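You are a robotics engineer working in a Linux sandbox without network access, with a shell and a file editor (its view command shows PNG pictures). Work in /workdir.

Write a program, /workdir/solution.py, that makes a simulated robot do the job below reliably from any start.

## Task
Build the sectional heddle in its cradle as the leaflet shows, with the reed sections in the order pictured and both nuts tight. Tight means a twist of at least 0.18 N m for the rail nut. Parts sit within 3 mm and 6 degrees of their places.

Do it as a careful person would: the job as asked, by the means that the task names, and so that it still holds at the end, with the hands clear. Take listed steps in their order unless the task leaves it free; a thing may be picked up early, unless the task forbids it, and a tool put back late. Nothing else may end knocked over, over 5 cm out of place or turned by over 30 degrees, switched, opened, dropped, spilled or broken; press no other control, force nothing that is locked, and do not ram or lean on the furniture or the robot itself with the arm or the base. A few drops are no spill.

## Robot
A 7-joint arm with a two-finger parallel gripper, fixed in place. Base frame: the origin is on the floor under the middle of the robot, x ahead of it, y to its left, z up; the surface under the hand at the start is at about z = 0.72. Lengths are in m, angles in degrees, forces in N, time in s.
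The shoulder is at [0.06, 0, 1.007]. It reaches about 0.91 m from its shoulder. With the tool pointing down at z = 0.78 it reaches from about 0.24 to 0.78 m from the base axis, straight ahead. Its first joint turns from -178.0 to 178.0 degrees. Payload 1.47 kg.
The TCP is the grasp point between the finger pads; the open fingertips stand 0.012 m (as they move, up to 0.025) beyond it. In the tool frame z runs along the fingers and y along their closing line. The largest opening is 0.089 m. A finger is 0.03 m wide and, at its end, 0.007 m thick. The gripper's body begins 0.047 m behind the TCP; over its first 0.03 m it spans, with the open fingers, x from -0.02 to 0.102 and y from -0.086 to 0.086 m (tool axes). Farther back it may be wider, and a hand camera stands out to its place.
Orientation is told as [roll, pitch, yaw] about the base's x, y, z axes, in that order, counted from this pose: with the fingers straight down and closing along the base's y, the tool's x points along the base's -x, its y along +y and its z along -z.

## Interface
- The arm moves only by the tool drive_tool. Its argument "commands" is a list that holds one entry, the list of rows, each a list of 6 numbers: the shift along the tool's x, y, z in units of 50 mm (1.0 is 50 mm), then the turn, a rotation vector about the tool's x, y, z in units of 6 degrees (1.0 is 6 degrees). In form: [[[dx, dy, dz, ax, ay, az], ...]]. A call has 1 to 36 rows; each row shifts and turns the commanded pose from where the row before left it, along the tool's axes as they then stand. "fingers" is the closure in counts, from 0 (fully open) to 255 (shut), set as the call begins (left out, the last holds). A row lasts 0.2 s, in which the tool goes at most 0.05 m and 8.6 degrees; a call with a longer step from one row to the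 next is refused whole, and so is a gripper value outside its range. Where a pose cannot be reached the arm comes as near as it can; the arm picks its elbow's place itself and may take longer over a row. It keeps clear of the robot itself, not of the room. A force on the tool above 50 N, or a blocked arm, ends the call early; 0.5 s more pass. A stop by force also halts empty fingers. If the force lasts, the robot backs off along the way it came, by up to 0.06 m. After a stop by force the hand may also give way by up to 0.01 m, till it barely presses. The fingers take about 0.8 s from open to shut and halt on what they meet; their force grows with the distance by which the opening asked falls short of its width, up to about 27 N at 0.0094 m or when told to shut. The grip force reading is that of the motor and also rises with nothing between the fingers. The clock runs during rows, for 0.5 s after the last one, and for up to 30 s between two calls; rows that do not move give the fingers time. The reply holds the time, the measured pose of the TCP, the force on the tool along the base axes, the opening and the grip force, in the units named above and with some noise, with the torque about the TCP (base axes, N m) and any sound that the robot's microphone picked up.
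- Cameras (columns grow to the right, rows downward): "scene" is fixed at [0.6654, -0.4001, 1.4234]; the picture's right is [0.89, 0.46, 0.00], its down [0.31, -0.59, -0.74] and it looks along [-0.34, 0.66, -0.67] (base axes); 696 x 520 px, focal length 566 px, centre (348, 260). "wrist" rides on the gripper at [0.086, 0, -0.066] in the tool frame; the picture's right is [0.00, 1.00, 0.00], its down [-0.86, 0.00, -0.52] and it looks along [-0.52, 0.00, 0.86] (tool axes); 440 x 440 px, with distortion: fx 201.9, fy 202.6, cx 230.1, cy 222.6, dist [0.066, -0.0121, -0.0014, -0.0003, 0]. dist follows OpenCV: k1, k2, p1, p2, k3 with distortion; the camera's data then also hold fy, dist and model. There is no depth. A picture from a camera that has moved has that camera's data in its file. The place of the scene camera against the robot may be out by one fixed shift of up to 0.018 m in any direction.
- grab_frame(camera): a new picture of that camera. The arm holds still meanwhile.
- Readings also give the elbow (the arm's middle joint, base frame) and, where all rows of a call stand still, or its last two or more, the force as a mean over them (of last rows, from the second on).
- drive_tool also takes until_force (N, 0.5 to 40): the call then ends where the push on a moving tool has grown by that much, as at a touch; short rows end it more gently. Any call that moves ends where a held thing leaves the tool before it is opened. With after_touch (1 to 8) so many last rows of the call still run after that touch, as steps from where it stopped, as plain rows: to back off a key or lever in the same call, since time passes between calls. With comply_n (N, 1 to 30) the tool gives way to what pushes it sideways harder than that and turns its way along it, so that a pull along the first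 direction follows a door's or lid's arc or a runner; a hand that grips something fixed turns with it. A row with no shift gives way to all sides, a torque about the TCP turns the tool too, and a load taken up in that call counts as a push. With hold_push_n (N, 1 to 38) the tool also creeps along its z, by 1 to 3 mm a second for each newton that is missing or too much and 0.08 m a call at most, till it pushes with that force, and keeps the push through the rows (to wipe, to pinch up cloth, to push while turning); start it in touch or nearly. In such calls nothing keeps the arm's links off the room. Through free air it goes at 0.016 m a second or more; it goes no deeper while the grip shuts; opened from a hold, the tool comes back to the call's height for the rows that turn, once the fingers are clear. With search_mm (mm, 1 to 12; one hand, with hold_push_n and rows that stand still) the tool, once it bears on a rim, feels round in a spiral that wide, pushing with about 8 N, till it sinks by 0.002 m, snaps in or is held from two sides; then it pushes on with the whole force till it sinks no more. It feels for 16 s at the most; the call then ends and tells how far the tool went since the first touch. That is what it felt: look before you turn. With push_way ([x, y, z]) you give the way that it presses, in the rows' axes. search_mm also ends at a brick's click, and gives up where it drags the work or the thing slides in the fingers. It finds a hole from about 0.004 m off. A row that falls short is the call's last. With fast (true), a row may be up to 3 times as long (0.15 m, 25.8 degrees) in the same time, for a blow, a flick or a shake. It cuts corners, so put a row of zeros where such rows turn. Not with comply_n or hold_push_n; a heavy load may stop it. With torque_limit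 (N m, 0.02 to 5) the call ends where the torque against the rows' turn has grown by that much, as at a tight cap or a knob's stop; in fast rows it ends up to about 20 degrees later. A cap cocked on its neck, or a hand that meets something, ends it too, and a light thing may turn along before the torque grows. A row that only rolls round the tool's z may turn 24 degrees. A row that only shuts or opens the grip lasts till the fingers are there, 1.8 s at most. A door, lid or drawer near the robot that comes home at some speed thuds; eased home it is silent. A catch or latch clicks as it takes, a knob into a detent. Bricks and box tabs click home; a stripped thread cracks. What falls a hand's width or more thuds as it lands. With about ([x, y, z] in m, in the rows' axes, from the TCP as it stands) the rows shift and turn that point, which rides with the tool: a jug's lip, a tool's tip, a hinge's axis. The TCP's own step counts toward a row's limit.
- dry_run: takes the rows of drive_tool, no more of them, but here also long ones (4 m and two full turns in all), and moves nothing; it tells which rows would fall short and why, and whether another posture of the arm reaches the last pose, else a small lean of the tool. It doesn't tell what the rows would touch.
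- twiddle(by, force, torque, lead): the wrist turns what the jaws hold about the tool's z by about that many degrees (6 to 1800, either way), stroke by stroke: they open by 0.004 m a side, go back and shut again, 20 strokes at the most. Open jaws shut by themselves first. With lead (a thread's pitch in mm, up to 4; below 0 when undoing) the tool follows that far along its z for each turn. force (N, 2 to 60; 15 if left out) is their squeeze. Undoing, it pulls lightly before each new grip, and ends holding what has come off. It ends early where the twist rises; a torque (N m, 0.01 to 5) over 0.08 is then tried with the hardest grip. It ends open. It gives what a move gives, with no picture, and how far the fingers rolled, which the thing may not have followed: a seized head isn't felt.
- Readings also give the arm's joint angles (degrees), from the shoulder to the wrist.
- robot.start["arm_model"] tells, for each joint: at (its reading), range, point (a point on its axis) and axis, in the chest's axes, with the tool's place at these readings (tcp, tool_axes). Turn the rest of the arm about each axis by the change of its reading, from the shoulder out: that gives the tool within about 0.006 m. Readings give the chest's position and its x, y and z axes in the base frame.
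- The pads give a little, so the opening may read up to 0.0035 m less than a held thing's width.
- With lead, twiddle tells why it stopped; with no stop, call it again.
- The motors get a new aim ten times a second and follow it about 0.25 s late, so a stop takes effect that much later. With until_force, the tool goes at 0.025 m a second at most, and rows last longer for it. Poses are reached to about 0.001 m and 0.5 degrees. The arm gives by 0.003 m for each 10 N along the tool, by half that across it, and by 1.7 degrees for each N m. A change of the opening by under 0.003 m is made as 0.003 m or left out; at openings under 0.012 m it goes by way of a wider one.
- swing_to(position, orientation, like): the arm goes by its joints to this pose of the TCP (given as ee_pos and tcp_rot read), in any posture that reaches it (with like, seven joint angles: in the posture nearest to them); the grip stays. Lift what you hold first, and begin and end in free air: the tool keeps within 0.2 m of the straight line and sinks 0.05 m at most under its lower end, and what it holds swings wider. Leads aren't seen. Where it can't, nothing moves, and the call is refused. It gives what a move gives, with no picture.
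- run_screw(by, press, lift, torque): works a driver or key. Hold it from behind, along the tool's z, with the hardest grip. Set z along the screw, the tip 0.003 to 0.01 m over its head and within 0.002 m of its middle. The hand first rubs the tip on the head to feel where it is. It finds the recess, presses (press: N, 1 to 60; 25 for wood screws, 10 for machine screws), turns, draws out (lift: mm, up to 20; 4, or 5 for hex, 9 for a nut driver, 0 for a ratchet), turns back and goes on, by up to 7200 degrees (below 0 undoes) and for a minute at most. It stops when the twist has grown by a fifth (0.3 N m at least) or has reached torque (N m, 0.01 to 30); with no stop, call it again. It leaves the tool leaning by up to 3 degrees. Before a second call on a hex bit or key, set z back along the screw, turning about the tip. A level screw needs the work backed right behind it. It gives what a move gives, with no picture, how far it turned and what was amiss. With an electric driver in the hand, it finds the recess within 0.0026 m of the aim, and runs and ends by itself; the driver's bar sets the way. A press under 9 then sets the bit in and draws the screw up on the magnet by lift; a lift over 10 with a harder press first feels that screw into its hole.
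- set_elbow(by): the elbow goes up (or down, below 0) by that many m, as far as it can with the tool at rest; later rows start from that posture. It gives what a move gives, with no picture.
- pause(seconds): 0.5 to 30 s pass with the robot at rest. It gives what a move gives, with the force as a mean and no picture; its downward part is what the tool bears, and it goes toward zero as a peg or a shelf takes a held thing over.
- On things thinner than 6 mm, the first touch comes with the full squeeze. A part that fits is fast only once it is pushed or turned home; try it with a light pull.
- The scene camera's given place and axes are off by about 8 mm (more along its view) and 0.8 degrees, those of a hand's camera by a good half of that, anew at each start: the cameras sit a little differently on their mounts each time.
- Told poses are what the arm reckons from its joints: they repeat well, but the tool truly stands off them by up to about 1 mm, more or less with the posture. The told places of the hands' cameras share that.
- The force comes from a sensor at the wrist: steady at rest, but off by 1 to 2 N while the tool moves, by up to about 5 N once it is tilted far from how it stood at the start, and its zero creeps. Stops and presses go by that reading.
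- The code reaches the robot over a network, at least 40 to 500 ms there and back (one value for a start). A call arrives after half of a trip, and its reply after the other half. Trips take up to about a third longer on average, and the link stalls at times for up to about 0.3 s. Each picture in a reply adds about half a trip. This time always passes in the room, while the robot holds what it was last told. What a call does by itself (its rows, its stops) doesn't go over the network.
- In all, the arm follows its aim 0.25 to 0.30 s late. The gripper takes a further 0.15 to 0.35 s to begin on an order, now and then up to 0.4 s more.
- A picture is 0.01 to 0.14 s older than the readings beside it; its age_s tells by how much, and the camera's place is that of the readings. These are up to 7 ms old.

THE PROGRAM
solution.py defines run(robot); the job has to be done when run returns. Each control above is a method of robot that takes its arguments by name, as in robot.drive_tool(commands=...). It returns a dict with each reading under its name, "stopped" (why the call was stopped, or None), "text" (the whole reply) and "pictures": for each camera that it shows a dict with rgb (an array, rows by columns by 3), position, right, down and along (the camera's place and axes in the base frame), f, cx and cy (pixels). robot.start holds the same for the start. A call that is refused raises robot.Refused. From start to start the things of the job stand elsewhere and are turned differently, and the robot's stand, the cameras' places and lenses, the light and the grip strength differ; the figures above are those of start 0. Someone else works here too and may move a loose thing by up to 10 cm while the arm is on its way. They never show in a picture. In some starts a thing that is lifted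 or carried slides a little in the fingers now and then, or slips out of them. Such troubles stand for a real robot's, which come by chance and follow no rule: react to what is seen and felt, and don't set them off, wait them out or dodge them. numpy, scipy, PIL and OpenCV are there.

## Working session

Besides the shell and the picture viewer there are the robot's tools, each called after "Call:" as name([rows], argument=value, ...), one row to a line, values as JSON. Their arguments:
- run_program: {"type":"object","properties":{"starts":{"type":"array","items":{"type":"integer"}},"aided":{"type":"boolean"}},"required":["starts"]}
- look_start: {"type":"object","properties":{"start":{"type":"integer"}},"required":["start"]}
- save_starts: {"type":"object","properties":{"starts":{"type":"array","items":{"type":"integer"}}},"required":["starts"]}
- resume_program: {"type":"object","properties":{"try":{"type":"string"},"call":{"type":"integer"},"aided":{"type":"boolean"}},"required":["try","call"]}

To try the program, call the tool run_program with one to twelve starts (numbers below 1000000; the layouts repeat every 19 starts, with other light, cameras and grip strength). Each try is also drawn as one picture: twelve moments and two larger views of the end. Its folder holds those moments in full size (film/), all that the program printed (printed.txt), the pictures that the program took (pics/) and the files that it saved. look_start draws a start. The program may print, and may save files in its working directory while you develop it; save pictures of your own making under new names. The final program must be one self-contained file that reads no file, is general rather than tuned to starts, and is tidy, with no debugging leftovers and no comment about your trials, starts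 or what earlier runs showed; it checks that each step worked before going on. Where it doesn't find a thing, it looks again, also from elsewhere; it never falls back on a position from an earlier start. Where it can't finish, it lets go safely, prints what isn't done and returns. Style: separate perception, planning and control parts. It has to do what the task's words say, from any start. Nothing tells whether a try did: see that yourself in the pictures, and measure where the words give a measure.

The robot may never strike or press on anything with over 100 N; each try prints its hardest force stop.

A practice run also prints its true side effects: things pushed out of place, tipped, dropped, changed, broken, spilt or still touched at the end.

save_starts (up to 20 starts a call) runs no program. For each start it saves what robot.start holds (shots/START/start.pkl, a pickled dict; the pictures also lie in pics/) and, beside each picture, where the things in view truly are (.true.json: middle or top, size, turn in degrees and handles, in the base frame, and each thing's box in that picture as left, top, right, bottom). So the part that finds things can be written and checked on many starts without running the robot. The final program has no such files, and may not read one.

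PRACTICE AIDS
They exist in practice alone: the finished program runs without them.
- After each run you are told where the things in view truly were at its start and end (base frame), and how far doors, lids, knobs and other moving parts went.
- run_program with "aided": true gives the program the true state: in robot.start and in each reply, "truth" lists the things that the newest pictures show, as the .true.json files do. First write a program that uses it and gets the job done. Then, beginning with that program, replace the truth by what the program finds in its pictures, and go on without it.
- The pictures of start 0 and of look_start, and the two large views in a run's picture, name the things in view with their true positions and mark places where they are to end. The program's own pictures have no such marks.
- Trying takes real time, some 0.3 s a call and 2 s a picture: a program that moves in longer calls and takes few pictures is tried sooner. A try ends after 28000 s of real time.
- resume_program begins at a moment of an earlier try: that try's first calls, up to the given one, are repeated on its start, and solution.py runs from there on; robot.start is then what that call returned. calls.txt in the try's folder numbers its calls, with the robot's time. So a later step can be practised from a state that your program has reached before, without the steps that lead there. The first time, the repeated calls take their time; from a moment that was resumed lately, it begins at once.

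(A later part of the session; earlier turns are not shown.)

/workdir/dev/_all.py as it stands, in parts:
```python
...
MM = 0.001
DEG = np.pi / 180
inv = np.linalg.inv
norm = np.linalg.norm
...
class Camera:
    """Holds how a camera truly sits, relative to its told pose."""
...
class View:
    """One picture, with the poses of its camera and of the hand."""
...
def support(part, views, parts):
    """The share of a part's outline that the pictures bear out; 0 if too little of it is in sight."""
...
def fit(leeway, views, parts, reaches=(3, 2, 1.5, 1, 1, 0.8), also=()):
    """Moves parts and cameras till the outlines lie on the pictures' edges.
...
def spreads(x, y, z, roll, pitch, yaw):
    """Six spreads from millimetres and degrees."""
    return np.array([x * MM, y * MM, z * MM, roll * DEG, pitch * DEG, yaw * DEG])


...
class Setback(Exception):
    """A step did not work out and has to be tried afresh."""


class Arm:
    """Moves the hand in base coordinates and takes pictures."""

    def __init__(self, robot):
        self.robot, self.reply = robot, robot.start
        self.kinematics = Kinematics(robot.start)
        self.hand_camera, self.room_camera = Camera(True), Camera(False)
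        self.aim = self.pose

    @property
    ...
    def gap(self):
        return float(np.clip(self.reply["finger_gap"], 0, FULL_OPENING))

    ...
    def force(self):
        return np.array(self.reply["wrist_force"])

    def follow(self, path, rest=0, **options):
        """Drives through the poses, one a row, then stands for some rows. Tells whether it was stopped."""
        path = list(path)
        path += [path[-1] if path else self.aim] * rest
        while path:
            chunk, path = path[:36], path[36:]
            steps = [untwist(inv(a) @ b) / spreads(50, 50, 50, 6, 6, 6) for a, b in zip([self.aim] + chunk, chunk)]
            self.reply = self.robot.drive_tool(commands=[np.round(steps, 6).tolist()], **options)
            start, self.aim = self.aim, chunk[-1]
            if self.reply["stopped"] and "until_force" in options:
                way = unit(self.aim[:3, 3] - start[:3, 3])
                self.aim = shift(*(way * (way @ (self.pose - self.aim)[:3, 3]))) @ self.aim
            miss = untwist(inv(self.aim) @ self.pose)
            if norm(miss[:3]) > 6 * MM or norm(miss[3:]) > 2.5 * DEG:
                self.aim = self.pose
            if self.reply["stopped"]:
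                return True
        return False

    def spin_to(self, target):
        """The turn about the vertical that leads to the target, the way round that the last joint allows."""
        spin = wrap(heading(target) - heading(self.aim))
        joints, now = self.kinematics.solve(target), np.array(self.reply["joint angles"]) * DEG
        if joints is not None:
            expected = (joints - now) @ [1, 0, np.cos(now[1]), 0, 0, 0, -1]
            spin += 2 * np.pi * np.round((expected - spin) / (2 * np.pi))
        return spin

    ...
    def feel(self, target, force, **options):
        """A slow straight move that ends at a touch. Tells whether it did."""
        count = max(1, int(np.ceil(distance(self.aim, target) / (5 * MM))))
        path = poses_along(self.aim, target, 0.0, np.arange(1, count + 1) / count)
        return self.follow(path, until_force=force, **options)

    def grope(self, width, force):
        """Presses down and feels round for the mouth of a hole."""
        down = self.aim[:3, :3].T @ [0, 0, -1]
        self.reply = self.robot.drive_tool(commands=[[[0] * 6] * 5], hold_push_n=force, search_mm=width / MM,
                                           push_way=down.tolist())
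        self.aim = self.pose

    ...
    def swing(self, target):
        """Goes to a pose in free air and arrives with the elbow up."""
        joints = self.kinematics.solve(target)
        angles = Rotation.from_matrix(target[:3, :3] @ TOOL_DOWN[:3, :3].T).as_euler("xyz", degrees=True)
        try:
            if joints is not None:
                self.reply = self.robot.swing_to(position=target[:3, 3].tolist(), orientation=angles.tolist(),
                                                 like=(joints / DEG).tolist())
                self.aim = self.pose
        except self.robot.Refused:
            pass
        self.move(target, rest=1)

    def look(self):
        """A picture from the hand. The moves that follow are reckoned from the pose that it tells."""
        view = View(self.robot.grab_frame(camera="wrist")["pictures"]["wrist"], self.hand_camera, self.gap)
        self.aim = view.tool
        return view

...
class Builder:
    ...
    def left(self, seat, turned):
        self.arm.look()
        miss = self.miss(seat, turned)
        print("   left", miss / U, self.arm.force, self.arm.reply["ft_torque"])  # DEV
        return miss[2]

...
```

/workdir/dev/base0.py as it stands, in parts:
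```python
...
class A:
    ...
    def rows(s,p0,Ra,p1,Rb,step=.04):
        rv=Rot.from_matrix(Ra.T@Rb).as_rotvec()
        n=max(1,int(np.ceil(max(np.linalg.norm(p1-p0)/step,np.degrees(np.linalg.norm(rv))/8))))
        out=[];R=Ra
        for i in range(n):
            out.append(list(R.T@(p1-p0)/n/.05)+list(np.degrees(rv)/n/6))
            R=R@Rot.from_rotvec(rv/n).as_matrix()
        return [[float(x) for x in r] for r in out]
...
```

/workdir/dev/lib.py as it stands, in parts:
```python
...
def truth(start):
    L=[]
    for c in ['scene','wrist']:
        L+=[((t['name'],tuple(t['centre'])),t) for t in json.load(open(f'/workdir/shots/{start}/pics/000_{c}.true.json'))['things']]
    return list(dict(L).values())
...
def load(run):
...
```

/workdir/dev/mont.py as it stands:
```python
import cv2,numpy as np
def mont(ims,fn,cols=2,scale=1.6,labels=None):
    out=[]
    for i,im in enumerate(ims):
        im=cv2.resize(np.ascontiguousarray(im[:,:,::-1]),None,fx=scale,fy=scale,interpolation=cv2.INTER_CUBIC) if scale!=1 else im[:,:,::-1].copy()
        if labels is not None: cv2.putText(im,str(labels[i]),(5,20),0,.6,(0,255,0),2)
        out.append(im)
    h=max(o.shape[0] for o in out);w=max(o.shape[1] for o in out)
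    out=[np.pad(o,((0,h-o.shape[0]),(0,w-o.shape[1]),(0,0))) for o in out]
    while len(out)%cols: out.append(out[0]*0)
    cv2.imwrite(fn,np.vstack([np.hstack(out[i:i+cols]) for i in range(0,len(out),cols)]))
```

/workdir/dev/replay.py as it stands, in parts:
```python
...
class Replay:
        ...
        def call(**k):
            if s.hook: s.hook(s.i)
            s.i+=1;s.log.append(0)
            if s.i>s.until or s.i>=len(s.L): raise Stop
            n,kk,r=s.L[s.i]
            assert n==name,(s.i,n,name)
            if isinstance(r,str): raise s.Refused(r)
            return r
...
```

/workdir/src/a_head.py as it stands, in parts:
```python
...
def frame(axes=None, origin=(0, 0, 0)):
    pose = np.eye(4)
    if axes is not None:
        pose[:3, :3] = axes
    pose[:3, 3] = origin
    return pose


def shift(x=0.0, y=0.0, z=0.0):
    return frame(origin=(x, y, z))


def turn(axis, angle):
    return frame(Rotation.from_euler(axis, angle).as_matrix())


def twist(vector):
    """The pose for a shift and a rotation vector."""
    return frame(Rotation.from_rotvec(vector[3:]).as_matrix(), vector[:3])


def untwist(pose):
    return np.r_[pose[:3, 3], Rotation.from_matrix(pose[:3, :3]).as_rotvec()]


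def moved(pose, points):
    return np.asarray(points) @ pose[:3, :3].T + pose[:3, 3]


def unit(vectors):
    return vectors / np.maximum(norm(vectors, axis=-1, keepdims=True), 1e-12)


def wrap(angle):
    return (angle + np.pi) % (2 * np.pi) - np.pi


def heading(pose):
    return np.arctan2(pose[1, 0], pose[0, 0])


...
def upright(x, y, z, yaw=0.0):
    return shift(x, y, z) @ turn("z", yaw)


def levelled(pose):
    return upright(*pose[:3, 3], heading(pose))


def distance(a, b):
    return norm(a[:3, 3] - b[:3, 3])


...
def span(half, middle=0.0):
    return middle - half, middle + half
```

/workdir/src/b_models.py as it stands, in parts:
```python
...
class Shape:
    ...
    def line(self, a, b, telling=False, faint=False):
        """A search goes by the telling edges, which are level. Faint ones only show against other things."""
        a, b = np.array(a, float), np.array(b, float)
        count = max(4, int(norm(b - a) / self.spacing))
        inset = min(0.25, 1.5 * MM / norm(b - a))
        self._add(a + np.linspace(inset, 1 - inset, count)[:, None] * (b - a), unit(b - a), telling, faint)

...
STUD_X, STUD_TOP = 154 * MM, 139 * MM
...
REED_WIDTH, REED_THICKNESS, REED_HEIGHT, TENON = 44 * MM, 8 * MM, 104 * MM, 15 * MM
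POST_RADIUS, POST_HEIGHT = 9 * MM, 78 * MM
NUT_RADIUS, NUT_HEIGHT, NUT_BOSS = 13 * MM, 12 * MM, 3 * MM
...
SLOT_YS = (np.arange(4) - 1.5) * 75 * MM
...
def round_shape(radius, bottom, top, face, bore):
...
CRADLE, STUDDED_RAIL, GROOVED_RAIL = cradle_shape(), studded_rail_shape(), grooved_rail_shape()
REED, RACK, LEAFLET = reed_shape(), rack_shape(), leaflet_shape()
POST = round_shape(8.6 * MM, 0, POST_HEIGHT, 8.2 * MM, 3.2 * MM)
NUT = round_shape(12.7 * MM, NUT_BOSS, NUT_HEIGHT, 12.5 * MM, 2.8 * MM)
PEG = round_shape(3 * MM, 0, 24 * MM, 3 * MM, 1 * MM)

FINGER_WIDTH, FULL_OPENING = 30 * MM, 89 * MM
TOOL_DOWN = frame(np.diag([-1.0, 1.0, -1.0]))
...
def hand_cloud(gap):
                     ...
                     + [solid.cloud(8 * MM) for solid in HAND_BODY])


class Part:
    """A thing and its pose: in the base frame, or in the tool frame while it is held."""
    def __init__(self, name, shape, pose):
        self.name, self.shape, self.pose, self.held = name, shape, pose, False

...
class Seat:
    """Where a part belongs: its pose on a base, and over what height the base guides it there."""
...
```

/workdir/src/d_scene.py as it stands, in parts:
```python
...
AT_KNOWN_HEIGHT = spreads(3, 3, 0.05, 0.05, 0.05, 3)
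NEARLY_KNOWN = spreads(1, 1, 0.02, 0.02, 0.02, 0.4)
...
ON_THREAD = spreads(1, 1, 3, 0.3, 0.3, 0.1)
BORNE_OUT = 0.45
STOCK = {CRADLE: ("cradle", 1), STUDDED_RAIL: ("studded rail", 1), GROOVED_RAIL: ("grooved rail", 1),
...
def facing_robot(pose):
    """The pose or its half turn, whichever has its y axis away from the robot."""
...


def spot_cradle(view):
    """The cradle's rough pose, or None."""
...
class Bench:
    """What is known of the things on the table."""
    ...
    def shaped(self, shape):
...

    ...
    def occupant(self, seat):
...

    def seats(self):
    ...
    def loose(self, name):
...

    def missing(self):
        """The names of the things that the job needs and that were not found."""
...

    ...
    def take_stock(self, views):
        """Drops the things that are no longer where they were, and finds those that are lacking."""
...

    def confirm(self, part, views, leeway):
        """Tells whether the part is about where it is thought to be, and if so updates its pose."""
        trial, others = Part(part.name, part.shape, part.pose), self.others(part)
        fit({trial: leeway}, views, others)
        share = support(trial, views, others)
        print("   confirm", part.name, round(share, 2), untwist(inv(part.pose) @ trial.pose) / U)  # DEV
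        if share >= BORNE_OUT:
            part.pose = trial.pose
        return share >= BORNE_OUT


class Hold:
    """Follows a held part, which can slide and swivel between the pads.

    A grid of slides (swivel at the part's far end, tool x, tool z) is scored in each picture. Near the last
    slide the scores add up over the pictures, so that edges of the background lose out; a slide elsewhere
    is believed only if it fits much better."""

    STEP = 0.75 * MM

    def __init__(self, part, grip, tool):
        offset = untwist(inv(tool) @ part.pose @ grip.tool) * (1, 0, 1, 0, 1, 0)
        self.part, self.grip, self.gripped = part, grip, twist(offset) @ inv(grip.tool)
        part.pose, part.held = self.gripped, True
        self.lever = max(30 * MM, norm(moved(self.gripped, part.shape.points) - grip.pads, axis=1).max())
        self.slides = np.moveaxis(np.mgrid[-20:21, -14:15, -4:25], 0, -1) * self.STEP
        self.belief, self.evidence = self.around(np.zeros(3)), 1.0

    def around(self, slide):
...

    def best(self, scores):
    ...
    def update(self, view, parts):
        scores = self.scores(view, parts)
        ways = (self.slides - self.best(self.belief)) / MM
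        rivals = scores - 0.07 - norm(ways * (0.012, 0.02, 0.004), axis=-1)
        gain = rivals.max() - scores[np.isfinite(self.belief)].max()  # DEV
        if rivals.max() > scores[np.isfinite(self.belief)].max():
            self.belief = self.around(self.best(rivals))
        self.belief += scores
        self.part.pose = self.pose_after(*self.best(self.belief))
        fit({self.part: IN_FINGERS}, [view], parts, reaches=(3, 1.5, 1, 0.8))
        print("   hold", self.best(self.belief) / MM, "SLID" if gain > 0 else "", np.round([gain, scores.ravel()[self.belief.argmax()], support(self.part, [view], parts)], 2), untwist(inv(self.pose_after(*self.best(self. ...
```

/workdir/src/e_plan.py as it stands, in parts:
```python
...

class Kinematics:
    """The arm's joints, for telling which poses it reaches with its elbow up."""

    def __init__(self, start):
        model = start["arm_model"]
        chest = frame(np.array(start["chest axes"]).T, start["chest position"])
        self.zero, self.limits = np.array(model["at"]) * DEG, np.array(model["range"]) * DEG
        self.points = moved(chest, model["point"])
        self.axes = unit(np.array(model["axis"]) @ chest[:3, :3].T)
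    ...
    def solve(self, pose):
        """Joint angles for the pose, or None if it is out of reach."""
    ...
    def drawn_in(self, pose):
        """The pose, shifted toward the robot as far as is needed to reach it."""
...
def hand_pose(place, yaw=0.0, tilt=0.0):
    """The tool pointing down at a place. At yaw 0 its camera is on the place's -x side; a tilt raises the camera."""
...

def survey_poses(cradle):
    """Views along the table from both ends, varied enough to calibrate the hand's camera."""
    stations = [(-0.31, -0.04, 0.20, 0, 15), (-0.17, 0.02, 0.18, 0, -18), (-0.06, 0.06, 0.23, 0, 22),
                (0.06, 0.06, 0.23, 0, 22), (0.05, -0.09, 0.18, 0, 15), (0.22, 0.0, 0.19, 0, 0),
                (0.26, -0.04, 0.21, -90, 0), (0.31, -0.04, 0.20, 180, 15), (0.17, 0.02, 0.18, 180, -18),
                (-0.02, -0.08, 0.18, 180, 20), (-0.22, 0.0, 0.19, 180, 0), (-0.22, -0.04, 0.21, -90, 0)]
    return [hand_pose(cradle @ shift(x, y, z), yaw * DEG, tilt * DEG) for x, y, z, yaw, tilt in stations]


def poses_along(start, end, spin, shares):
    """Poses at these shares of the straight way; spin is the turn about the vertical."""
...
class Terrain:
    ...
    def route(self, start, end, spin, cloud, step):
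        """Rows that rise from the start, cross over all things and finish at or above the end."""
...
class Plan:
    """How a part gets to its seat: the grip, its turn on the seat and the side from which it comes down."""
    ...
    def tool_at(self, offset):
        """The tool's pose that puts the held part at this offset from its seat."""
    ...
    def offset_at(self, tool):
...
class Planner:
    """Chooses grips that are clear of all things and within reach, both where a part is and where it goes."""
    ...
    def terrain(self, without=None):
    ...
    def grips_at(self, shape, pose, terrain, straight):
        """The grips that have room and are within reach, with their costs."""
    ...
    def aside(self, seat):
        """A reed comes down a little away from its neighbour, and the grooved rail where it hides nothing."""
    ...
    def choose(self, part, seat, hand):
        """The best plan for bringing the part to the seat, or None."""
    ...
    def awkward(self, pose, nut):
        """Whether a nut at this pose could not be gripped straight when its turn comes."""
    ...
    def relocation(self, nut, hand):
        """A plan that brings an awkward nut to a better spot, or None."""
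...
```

```bash
cd /workdir; python3 - <<'EOF'
p='src/d_scene.py';s=open(p).read()
s=s.replace("self.belief, self.evidence = self.around(np.zeros(3)), 1.0","self.belief, self.evidence, self.counted = self.around(np.zeros(3)), 1.0, np.eye(4)")
s=s.replace("""            self.belief = self.around(self.best(rivals))
        self.belief += scores
""","""            self.belief = self.around(self.best(rivals)) + scores
        elif distance(view.tool, self.counted) > 10 * MM:
            self.belief, self.counted = self.belief + scores, view.tool
""")
open(p,'w').write(s)
EOF
cat > src/f_control.py <<'EOF'


# ======================================================================================
# Control: the arm
# ======================================================================================

class Setback(Exception):
    """A step did not work out and has to be tried afresh."""


class Arm:
    """Moves the hand in base coordinates and takes pictures."""

    def __init__(self, robot):
        self.robot, self.reply = robot, robot.start
        self.kinematics = Kinematics(robot.start)
        self.hand_camera, self.room_camera = Camera(True), Camera(False)
        self.aim, self.held_width = self.pose, None

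    @property
    def pose(self):
        axes = Rotation.from_euler("xyz", self.reply["tcp_rot"], degrees=True).as_matrix()
        return frame(axes @ TOOL_DOWN[:3, :3], self.reply["ee_pos"])

    @property
    def gap(self):
        return float(np.clip(self.reply["finger_gap"], 0, FULL_OPENING))

    @property
    def holding(self):
        return self.held_width is not None and abs(self.gap - self.held_width) < 3.5 * MM

    def drive(self, rows, **options):
        """One call. Tells whether it was stopped, and raises if that was not asked for or the load is gone."""
        self.reply = self.robot.drive_tool(commands=[np.round(rows, 6).tolist()], **options)
        stopped = self.reply["stopped"]
        if self.held_width and not self.holding:
            self.aim = self.pose
            raise Setback("the part is not in the fingers")
        if stopped and not {"until_force", "hold_push_n"} & set(options):
            self.aim = self.pose
            raise Setback(f"the move ended early ({stopped})")
        return bool(stopped)

    def follow(self, path, rest=0, **options):
        """Drives through the poses, one a row, then stands for some rows. Tells whether a touch ended it."""
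        path = list(path)
        path += [path[-1] if path else self.aim] * rest
        while path:
            chunk, path = path[:36], path[36:]
            touched = self.drive([untwist(inv(a) @ b) / spreads(50, 50, 50, 6, 6, 6)
                                  for a, b in zip([self.aim] + chunk, chunk)], **options)
            start, self.aim = self.aim, chunk[-1]
            if touched:
                way = unit(self.aim[:3, 3] - start[:3, 3])
                self.aim = shift(*(way * (way @ (self.pose - self.aim)[:3, 3]))) @ self.aim
            miss = untwist(inv(self.aim) @ self.pose)
            if norm(miss[:3]) > 6 * MM or norm(miss[3:]) > 2.5 * DEG:
                self.aim = self.pose
            if touched:
                return True
        return False

    def spin_to(self, target):
        """The turn about the vertical that leads to the target, the way round that the last joint allows."""
        spin = wrap(heading(target) - heading(self.aim))
        joints, now = self.kinematics.solve(target), np.array(self.reply["joint angles"]) * DEG
        if joints is not None and distance(self.aim, target) + abs(spin) * 0.1 > 0.03:
            expected = (joints - now) @ [1, 0, np.cos(now[1]), 0, 0, 0, -1]
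            spin += 2 * np.pi * np.round((expected - spin) / (2 * np.pi))
        return spin

    def move(self, target, step=0.01, rest=0):
        self.follow(line(self.aim, target, step, wrap(heading(target) - heading(self.aim))), rest)

    def rise(self, height, rest=0):
        self.move(shift(z=height) @ self.aim, 0.015, rest)

    def feel(self, target, force, rest=0):
        """A slow straight move that ends at a touch. Tells whether it did."""
        count = max(1, int(np.ceil(distance(self.aim, target) / (5 * MM))))
        path = poses_along(self.aim, target, 0.0, np.arange(1, count + 1) / count)
        return self.follow(path, rest, until_force=force)

    def sink(self, depth, force, rest=0):
        return self.feel(shift(z=-depth) @ self.aim, force, rest)

    def settle(self, force):
        """Presses down and gives way to the sides, so that a chamfer can lead the held part in."""
        down = self.aim[:3, :3].T @ [0, 0, -1]
        self.drive(np.zeros((8, 6)), hold_push_n=force, comply_n=1, push_way=down.tolist())
        self.aim = self.pose

    def open(self, gap):
        counts = np.interp(gap / MM, [0, 18.8, 29.6, 36.8, 54, 71.6, 88.8], [255, 200, 170, 150, 100, 50, 0])
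        self.held_width = None
        self.follow([], 3, fingers=int(round(counts)))

    def close(self, width):
        self.held_width = width
        self.follow([], 5, fingers=255)

    def twiddle(self, torque, pitch):
        """Turns a nut down for a while. Tells whether the torque was reached."""
        self.held_width = None
        self.reply = self.robot.twiddle(by=1800, force=15, torque=torque, lead=pitch / MM)
        self.aim = self.pose
        return "torque asked for" in (self.reply["stopped"] or "")

    def swing(self, target):
        """Goes to a pose in free air and arrives with the elbow up."""
        joints = self.kinematics.solve(target)
        angles = Rotation.from_matrix(target[:3, :3] @ TOOL_DOWN[:3, :3].T).as_euler("xyz", degrees=True)
        try:
            if joints is not None:
                self.reply = self.robot.swing_to(position=target[:3, 3].tolist(), orientation=angles.tolist(),
                                                 like=(joints / DEG).tolist())
                self.aim = self.pose
        except self.robot.Refused:
            pass
        self.follow(line(self.aim, target, 0.03, self.spin_to(target)), 1)

    def look(self):
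        """A picture from the hand. The moves that follow are reckoned from the pose that it tells."""
        view = View(self.robot.grab_frame(camera="wrist")["pictures"]["wrist"], self.hand_camera, self.gap)
        self.aim = view.tool
        return view

    def look_from_room(self):
        return View(self.robot.grab_frame(camera="scene")["pictures"]["scene"], self.room_camera, self.gap, self.pose)


# ======================================================================================
# Control: handling the parts
# ======================================================================================

HOVER = 3.5 * MM
NUT_TORQUE, THREAD_PITCH = 0.26, 1 * MM
NUDGES = [(0, 0, 0), (0, 0, 0), (1, 0, 0), (-1, 0, 0), (0, 1, 0), (0, -1, 0), (0, 0, 1), (0, 0, -1),
          (1, 1, 0), (-1, -1, 0), (1, -1, 0), (-1, 1, 0), (2, 0, 0), (-2, 0, 0)]


class Handler:
    """Picks parts up and fits them to their seats, by sight and by touch."""

    def __init__(self, arm, bench, planner):
        self.arm, self.bench, self.planner = arm, bench, planner
        self.hold = self.way_back = None

    def travel(self, target, rest=4):
        """Goes over all things to the target, or to a pose straight above it."""
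        arm = self.arm
        cloud = hand_cloud(round(arm.gap + 1 * MM, 3))
        if self.hold:
            cloud = np.vstack([cloud, moved(self.hold.part.pose, self.hold.part.shape.cloud) + (0, 0, 5 * MM)])
        step = 0.025 if self.hold else 0.033
        arm.follow(self.planner.terrain().route(arm.aim, target, arm.spin_to(target), cloud, step), rest)

    def watch(self):
        view = self.arm.look()
        self.hold.update(view, self.bench.parts)
        return view

    def reach(self, part, grip):
        """Brings the open fingers round a part."""
        arm = self.arm
        arm.open(grip.opening)
        self.travel(shift(z=45 * MM) @ part.pose @ grip.tool)
        if not self.bench.confirm(part, [arm.look()], AT_KNOWN_HEIGHT):
            raise Setback(f"the {part.name} is not where it was")
        target = part.pose @ grip.tool
        arm.move(shift(z=max(35 * MM, arm.aim[2, 3] - target[2, 3] - 10 * MM)) @ target)
        if arm.feel(target, 6):
            raise Setback(f"the fingers met something on the way to the {part.name}")

    def pick(self, part, grip):
        arm = self.arm
        self.reach(part, grip)
        arm.close(grip.width)
        cradle, socket = self.bench.shaped(CRADLE)[0], {REED: TENON, POST: PEG_HEIGHT}.get(part.shape, 0.0)
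        home = Seat(part.name, part.shape, cradle, inv(cradle.pose) @ levelled(part.pose), socket)
        self.way_back = Plan(part, grip, home, np.eye(4), np.eye(4))
        if part.shape is POST:
            self.bench.parts.append(Part("peg", PEG, part.pose))
        view = arm.look()
        print("   closed", arm.gap, untwist(inv(part.pose @ grip.tool) @ view.tool) / U)  # DEV
        self.hold = Hold(part, grip, view.tool)
        self.hold.update(view, self.bench.parts)
        arm.rise(30 * MM, 3)
        self.watch()

    def aim(self, plan, offset, tolerance):
        """Looks and corrects till the held part is at this offset from its seat."""
        swivel = np.clip(tolerance / np.abs(plan.part.shape.points[:, 0]).max(), 0.15 * DEG, 0.6 * DEG)
        for gain in 1.0, 0.7, 0.7, 0.7, 0.7, None:
            view = self.watch()
            self.bench.confirm(plan.seat.base, [view], NEARLY_KNOWN)
            miss = untwist(inv(offset) @ plan.offset_at(view.tool))
            print("   miss", miss / U)  # DEV
            miss[3:] *= np.abs(miss[3:]) > [0.7 * DEG, max(swivel, 0.4 * DEG), swivel]
            if gain is None or (norm(miss[:2]) < tolerance and abs(miss[2]) < 3 * tolerance and not miss[3:].any()):
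                return
            place = plan.seat.pose @ offset
            self.arm.move(place @ inv(twist(gain * miss)) @ inv(place) @ view.tool, rest=2)

    def height_left(self, plan):
        """How far the higher end of the held part is above its seat."""
        ends = [(x, 0, 0) for x in span(np.abs(plan.part.shape.points[:, 0]).max())]
        offset = plan.offset_at(self.watch().tool)
        print("   left", untwist(offset) / U, self.arm.reply["wrist_force"], self.arm.reply["ft_torque"])  # DEV
        return moved(offset, ends)[:, 2].max()

    def bring(self, plan):
        """Carries the held part to just over its seat."""
        arm, over = self.arm, plan.aside @ shift(z=plan.seat.guided + 14 * MM)
        self.travel(plan.tool_at(over))
        height = plan.offset_at(arm.aim)[2, 3]
        if height > over[2, 3] + 20 * MM:
            self.aim(plan, plan.aside @ shift(z=height), 1.5 * MM)
            arm.feel(plan.tool_at(over), 5, rest=2)
        self.bench.confirm(plan.seat.base, [self.watch()], AT_KNOWN_HEIGHT)
        arm.move(plan.tool_at(shift(z=plan.seat.guided + 8 * MM)))
        arm.move(plan.tool_at(shift(z=plan.seat.guided + HOVER)), rest=2)

    def enter(self, plan):
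        """Feels the held part past the rim of its seat. Where it lands on the rim, it tries a little aside."""
        arm, guided = self.arm, plan.seat.guided
        spacing, inside = 1.8 * MM if plan.part.shape is REED else 1.1 * MM, max(guided - 4 * MM, 3 * MM)
        for x, y, swivel in np.array(NUDGES) * spacing:
            self.aim(plan, upright(x, y, guided + HOVER, swivel / STUD_X), 0.6 * MM)
            touched = arm.sink(HOVER + 8 * MM, 5, rest=1)
            left = self.height_left(plan)
            if touched and left > inside and plan.part.shape.is_round:
                arm.settle(6)
                left = self.height_left(plan)
            if left <= inside:
                return left
            arm.rise(guided + HOVER - plan.offset_at(arm.aim)[2, 3], 2)
        raise Setback(f"the {plan.part.name} does not go in")

    def place(self, plan):
        """Puts the held part on its seat and presses it home; a nut goes as far as its thread."""
        self.bring(plan)
        left = self.enter(plan)
        if plan.seat.guided:
            for force in 6, 12, 20:
                self.arm.sink(left + 5 * MM, force)
                left = self.height_left(plan)
                if left < 2 * MM or plan.part.shape is NUT:
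                    break
            else:
                raise Setback(f"the {plan.part.name} does not go home")
        plan.part.pose, plan.part.held = plan.seat.pose @ plan.turned, False
        if plan.part.shape is NUT and plan.seat.guided:
            plan.part.pose = shift(z=left) @ plan.part.pose
        self.hold = None

    def withdraw(self, part, grip):
        """Lets go, backs off and checks that the part has stayed."""
        self.arm.open(grip.opening)
        self.arm.rise(45 * MM, 3)
        if not self.bench.shows(part, [self.arm.look()]):
            raise Setback(f"the {part.name} did not stay in place")

    def screw(self, nut, seat, grip):
        """Turns the nut between the fingers down till it is tight."""
        arm = self.arm
        for _ in range(6):
            tight = arm.twiddle(NUT_TORQUE, THREAD_PITCH)
            print("   twiddle", arm.reply["fingers rolled"], arm.reply["strokes"], arm.reply["ft_torque"])  # DEV
            nut.pose = seat.pose @ shift(z=0 if tight else 2 * MM)
            if not self.bench.confirm(nut, [arm.look()], ON_THREAD):
                raise Setback("the nut is not on its stud")
            print("   nut at", untwist(inv(seat.pose) @ nut.pose) / U, untwist(inv(seat.pose) @ arm.aim @ inv(grip.tool)) / U)  # DEV
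            height = (inv(seat.pose) @ nut.pose)[2, 3]
            if tight and height < 2 * MM:
                nut.pose, nut.tight = seat.pose, True
                return
            place = upright(*seat.pose[:2, 3], nut.pose[2, 3] + 1.5 * MM, heading(arm.aim) - heading(grip.tool))
            arm.move(place @ grip.tool, rest=2)
        raise Setback("the nut does not get tight")

    def let_go(self):
        """Puts a part that is still held back where it came from, and frees the hand."""
        arm = self.arm
        try:
            if self.hold and arm.holding:
                arm.rise(0.0)
                self.place(self.way_back)
        except Setback:
            if arm.holding:
                arm.sink(0.2, 5)
        if self.hold:
            self.bench.parts.remove(self.hold.part)
        self.hold = None
        arm.open(min(max(arm.gap, arm.held_width or 0) + 12 * MM * bool(arm.held_width), FULL_OPENING))
        arm.rise(max(0.0, self.bench.origin[2, 3] + 0.19 - arm.aim[2, 3]))
EOF
cat > src/g_job.py <<'EOF'


# ======================================================================================
# The job
# ======================================================================================

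ROUNDS = 8


class Builder:
    def __init__(self, robot):
        self.arm = Arm(robot)
        self.bench = self.planner = self.handler = None

    def find_cradle(self):
        """Spots the cradle from the room's camera, or else from the hand at several bearings."""
        arm = self.arm
        cradle = spot_cradle(View(arm.robot.start["pictures"]["scene"], arm.room_camera, arm.gap, arm.pose))
        arm.rise(max(0, CRUISE_HEIGHT - arm.aim[2, 3]))
        for pose in lookout_poses():
            if cradle is None:
                arm.swing(pose)
                cradle = next((x for x in map(spot_cradle, (arm.look_from_room(), arm.look())) if x is not None), None)
        if cradle is None:
            raise Setback("the cradle is not in sight")
        first = survey_poses(cradle, 0)[0]
        arm.swing(arm.kinematics.drawn_in(shift(z=CRUISE_HEIGHT - first[2, 3]) @ first))
        self.bench = Bench(cradle)
        self.planner = Planner(arm.kinematics, self.bench)
        self.handler = Handler(arm, self.bench, self.planner)

    def survey(self, variant):
        """Looks the table over, from other places for each variant, and takes stock."""
        views = []
        for pose in survey_poses(self.bench.origin, variant):
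            self.handler.travel(self.arm.kinematics.drawn_in(pose), rest=5)
            views.append(self.arm.look())
        self.bench.take_stock(views)
        print("survey", len(REC.log), untwist(self.arm.hand_camera.error) / U)  # DEV
        print([(part.name, *(untwist(inv(self.bench.origin) @ part.pose) / U)[[0, 1, 2]].round().astype(int).tolist(), round(float(getattr(part, "share", 0)), 2), *np.round(getattr(part, "lab", [])).astype(int).tolist()) for part in self.bench.parts])  # DEV
        if self.bench.missing():
            raise Setback("not found: " + ", ".join(self.bench.missing()))

    def carry_out(self, plan):
        print("   grip", round(heading(inv(self.bench.origin) @ plan.part.pose @ plan.grip.tool) / DEG), round(heading(plan.turned @ plan.grip.tool) / DEG), plan.grip.tilt / DEG, plan.grip.tool[:3, 3] / MM)  # DEV
        self.handler.pick(plan.part, plan.grip)
        self.handler.place(plan)
        if plan.part.shape is NUT and plan.seat.guided:
            self.handler.screw(plan.part, plan.seat, plan.grip)
        self.handler.withdraw(plan.part, plan.grip)

    def stage_nuts(self):
        """Moves nuts that could not be gripped straight at the end to where they can."""
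        for nut in self.bench.loose("nut"):
            plan = self.planner.awkward(nut.pose, nut) and self.planner.relocation(nut, self.arm.aim)
            if plan:
                print("relocating", len(REC.log), plan.seat.on_base[:2, 3])  # DEV
                self.carry_out(plan)

    def fill(self, seat):
        self.stage_nuts()
        print(seat.name, self.arm.reply["time"], len(REC.log))  # DEV
        for part in sorted(self.bench.loose(seat.name), key=lambda part: distance(part.pose, seat.pose)):
            plan = self.planner.choose(part, seat, self.arm.aim)
            if plan:
                return self.carry_out(plan)
        raise Setback(f"no way was found to bring the {seat.name} to its place")

    def tighten(self, nut, seat):
        """Finishes a nut that is on its stud already."""
        grip = next(self.planner.grips_at(NUT, nut.pose, self.planner.terrain(nut), True), [None])[0]
        if not grip:
            raise Setback("no way was found to grip the nut on its stud")
        self.handler.reach(nut, grip)
        self.handler.screw(nut, seat, grip)
        self.handler.withdraw(nut, grip)

    def undone(self):
        """The seats that still need work, in the leaflet's order, each with what sits there."""
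        pairs = [(seat, self.bench.occupant(seat)) for seat in self.bench.seats()]
        return [(seat, part) for seat, part in pairs if not part or (part.shape is NUT and not part.tight)]

    def build(self):
        """Each round begins with a survey; the job is done when a survey finds nothing left to do."""
        for variant in range(ROUNDS):
            try:
                if not self.bench or not self.bench.shaped(CRADLE):
                    self.find_cradle()
                self.survey(variant)
                if not self.undone():
                    print("The heddle is built and both nuts are tight.")
                    return
                while self.undone():
                    seat, part = self.undone()[0]
                    self.tighten(part, seat) if part else self.fill(seat)
            except Setback as setback:
                print(f"Setback: {setback}.")
                print(len(REC.log))  # DEV
                if self.handler:
                    self.handler.let_go()
        names = [seat.name for seat, _ in self.undone()] if self.bench and self.bench.seats() else ["everything"]
        print("Not done:", ", ".join(names) or "the last check")


def run(robot):
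    Builder(robot).build()
EOF
python3 - <<'EOF'
p='/workdir/src/b_models.py';s=open(p).read()
s=s.replace("POST_RADIUS, POST_HEIGHT = 9 * MM, 78 * MM","POST_RADIUS, POST_HEIGHT, PEG_HEIGHT = 9 * MM, 78 * MM, 24 * MM").replace("round_shape(3 * MM, 0, 24 * MM,","round_shape(3 * MM, 0, PEG_HEIGHT,")
s=s.replace("self.name, self.shape, self.pose, self.held = name, shape, pose, False","self.name, self.shape, self.pose = name, shape, pose\n        self.held = self.tight = False")
open(p,'w').write(s)
p='/workdir/src/d_scene.py';s=open(p).read()
s=s.replace('''    def confirm(self, part, views, leeway):''','''    def shows(self, part, views):
        """Tells whether the part is about where it is thought to be."""
        trial, others = Part(part.name, part.shape, part.pose), self.others(part)
        fit({trial: SEATED}, views, others)
        print("   shows", part.name, round(support(trial, views, others), 2), untwist(inv(part.pose) @ trial.pose) / U)  # DEV
        return support(trial, views, others) >= BORNE_OUT

    def confirm(self, part, views, leeway):''')
s=s.replace("BORNE_OUT = 0.45","SEATED = spreads(1, 1, 0.3, 1, 0.5, 0.5)\nBORNE_OUT = 0.45")
open(p,'w').write(s)
p='/workdir/src/e_plan.py';s=open(p).read()
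s=s.replace('''def survey_poses(cradle):
    """Views along the table from both ends, varied enough to calibrate the hand's camera."""''','''def lookout_poses():
    """High views all round the front of the robot."""
    return [hand_pose(turn("z", bearing * DEG) @ shift(0.4, 0, CRUISE_HEIGHT), -90 * DEG) for bearing in (-50, 0, 50, 100, -100)]


def survey_poses(cradle, variant):
    """Views along the table from both ends, varied enough to calibrate the hand's camera."""
    cradle = cradle @ shift(0.025 * np.sin(2.4 * variant), 0.02 * (np.cos(2.4 * variant) - 1))''')
s=s.replace('''class Kinematics:''','''CRUISE_HEIGHT = 1.08


class Kinematics:''')
open(p,'w').write(s)
EOF
cat > dev/t_plan.py <<'EOF'
from lib import *
def bench_of(st):
    T=truth(st); g=lambda n:[t for t in T if t['name']==n]
    P=lambda t:upright(*t['centre'][:2],.72,t['yaw']*DEG)
    c=facing_robot(P(g('heddle cradle')[0])); b=Bench(c)
    b.parts=[Part('cradle',CRADLE,c),Part('leaflet',LEAFLET,c@shift(y=.143))]
    b.parts+=[Part('studded rail',STUDDED_RAIL,P(t)) for t in g('studded rail')]+[Part('grooved rail',GROOVED_RAIL,P(t)) for t in g('grooved rail')]
    b.parts+=[Part('nut',NUT,P(t)) for t in g('rail nut')]
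    for s,cols in((-1,'yellow red blue white'),(1,'blue yellow red white')):
        b.parts+=[Part('rack',RACK,c@shift(s*.265,-.0224)),Part('post',POST,c@shift(s*.37,.03))]
        b.parts+=[Part(k+' reed',REED,c@shift(s*.265,-.0224+y,.003)) for k,y in zip(cols.split(),SLOT_YS)]
    return b
if __name__=='__main__':
  for st in map(int,sys.argv[1:] or range(19)):
    b=bench_of(st);k=Kinematics(pickle.load(open(f'/workdir/shots/{st}/start.pkl','rb')));pl=Planner(k,b);hand=hand_pose(b.origin@shift(z=.2))
    out=[];t=time.time()
    def do(plan,tag):
        global hand
        if plan.part.shape is POST: b.parts.append(Part('peg',PEG,plan.part.pose))
        out.append('%s%s/%d/%d'%(tag,'' if not plan.grip.tilt else '*%d'%round(plan.grip.tilt/DEG),round(heading(inv(b.origin)@plan.part.pose@plan.grip.tool)/DEG/15)*15%360,round(heading(plan.turned@plan.grip.tool)/DEG)%360))
        plan.part.pose=plan.seat.pose@plan.turned;hand=plan.part.pose@plan.grip.tool
    for i in range(12):
        seat=b.seats()[i]
        for nut in b.loose('nut'):
            plan=pl.awkward(nut.pose,nut) and pl.relocation(nut,hand)
            if plan: do(plan,'MOVE%s->%s'%((moved(inv(b.origin),nut.pose[:3,3])[:2]*1000).round(),plan.seat.on_base[:2,3]*1000))
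        for part in sorted(b.loose(seat.name),key=lambda p:distance(p.pose,seat.pose)):
            plan=pl.choose(part,seat,hand)
            if plan: do(plan,seat.name[0]); break
        else: out.append('FAIL '+seat.name+str(len(b.loose(seat.name))))
    print(st,round(time.time()-t),' '.join(out),flush=True)
EOF
python3 dev/t_plan.py
```

```text
0 1 s/180/180 b/180/180 w/180/180 y/180/180 y/180/180 w/180/180 b/180/180 p/180/180 p/180/180 g/195/180 n/180/180 n/135/180
1 1 s/180/180 b/180/180 w/180/180 y/180/180 y/180/180 w*26/180/0 b/180/180 p*14/150/180 p/180/180 g/165/180 n/180/180 n/180/180
2 9 s/180/180 b/180/180 w/180/180 y/180/180 y/180/180 w/180/180 b/180/180 p*8/180/180 p/180/180 g/180/180 n/180/180 FAIL nut1
3 1 s/180/180 b/180/180 w/180/180 y/180/180 y/180/180 w/180/180 b/180/180 p/180/180 p/180/180 g/180/180 n/180/180 n/180/180
4 1 s/180/180 b/180/180 w/180/180 y/180/180 y/180/180 w/180/180 b/180/180 p/180/180 p/180/180 g/165/180 n/180/180 n/180/180
5 2 MOVE[-101.   63.]->[120. -80.]/105/90 s/180/180 b/180/180 w/180/180 y/180/180 y/180/180 w*8/180/180 b/180/180 p*8/180/180 p/180/180 g/165/180 n/225/180 n/180/180
6 1 s/180/180 b/180/180 w/180/180 y/180/180 y/180/180 w/180/180 b/180/180 p/180/180 p/180/180 g/180/180 n/30/0 n/0/0
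7 1 s/180/180 b/180/180 w/180/180 y/180/180 y/180/180 w/180/180 b/180/180 p/180/180 p/180/180 g/180/180 n/225/180 n/180/180
8 1 s/180/180 b/180/180 w/180/180 y/180/180 y/180/180 w/180/180 b/180/180 p/180/180 p/180/180 g/0/0 n/0/0 n/0/0Traceback (most recent call last):
  File "/workdir/dev/t_plan.py", line 15, in <module>
    b=bench_of(st);k=Kinematics(pickle.load(open(f'/workdir/shots/{st}/start.pkl','rb')));pl=Planner(k,b);hand=hand_pose(b.origin@shift(z=.2))
  File "/workdir/dev/t_plan.py", line 5, in bench_of
    c=facing_robot(P(g('heddle cradle')[0])); b=Bench(c)
                     ~~~~~~~~~~~~~~~~~~^^^
IndexError: list index out of range
```

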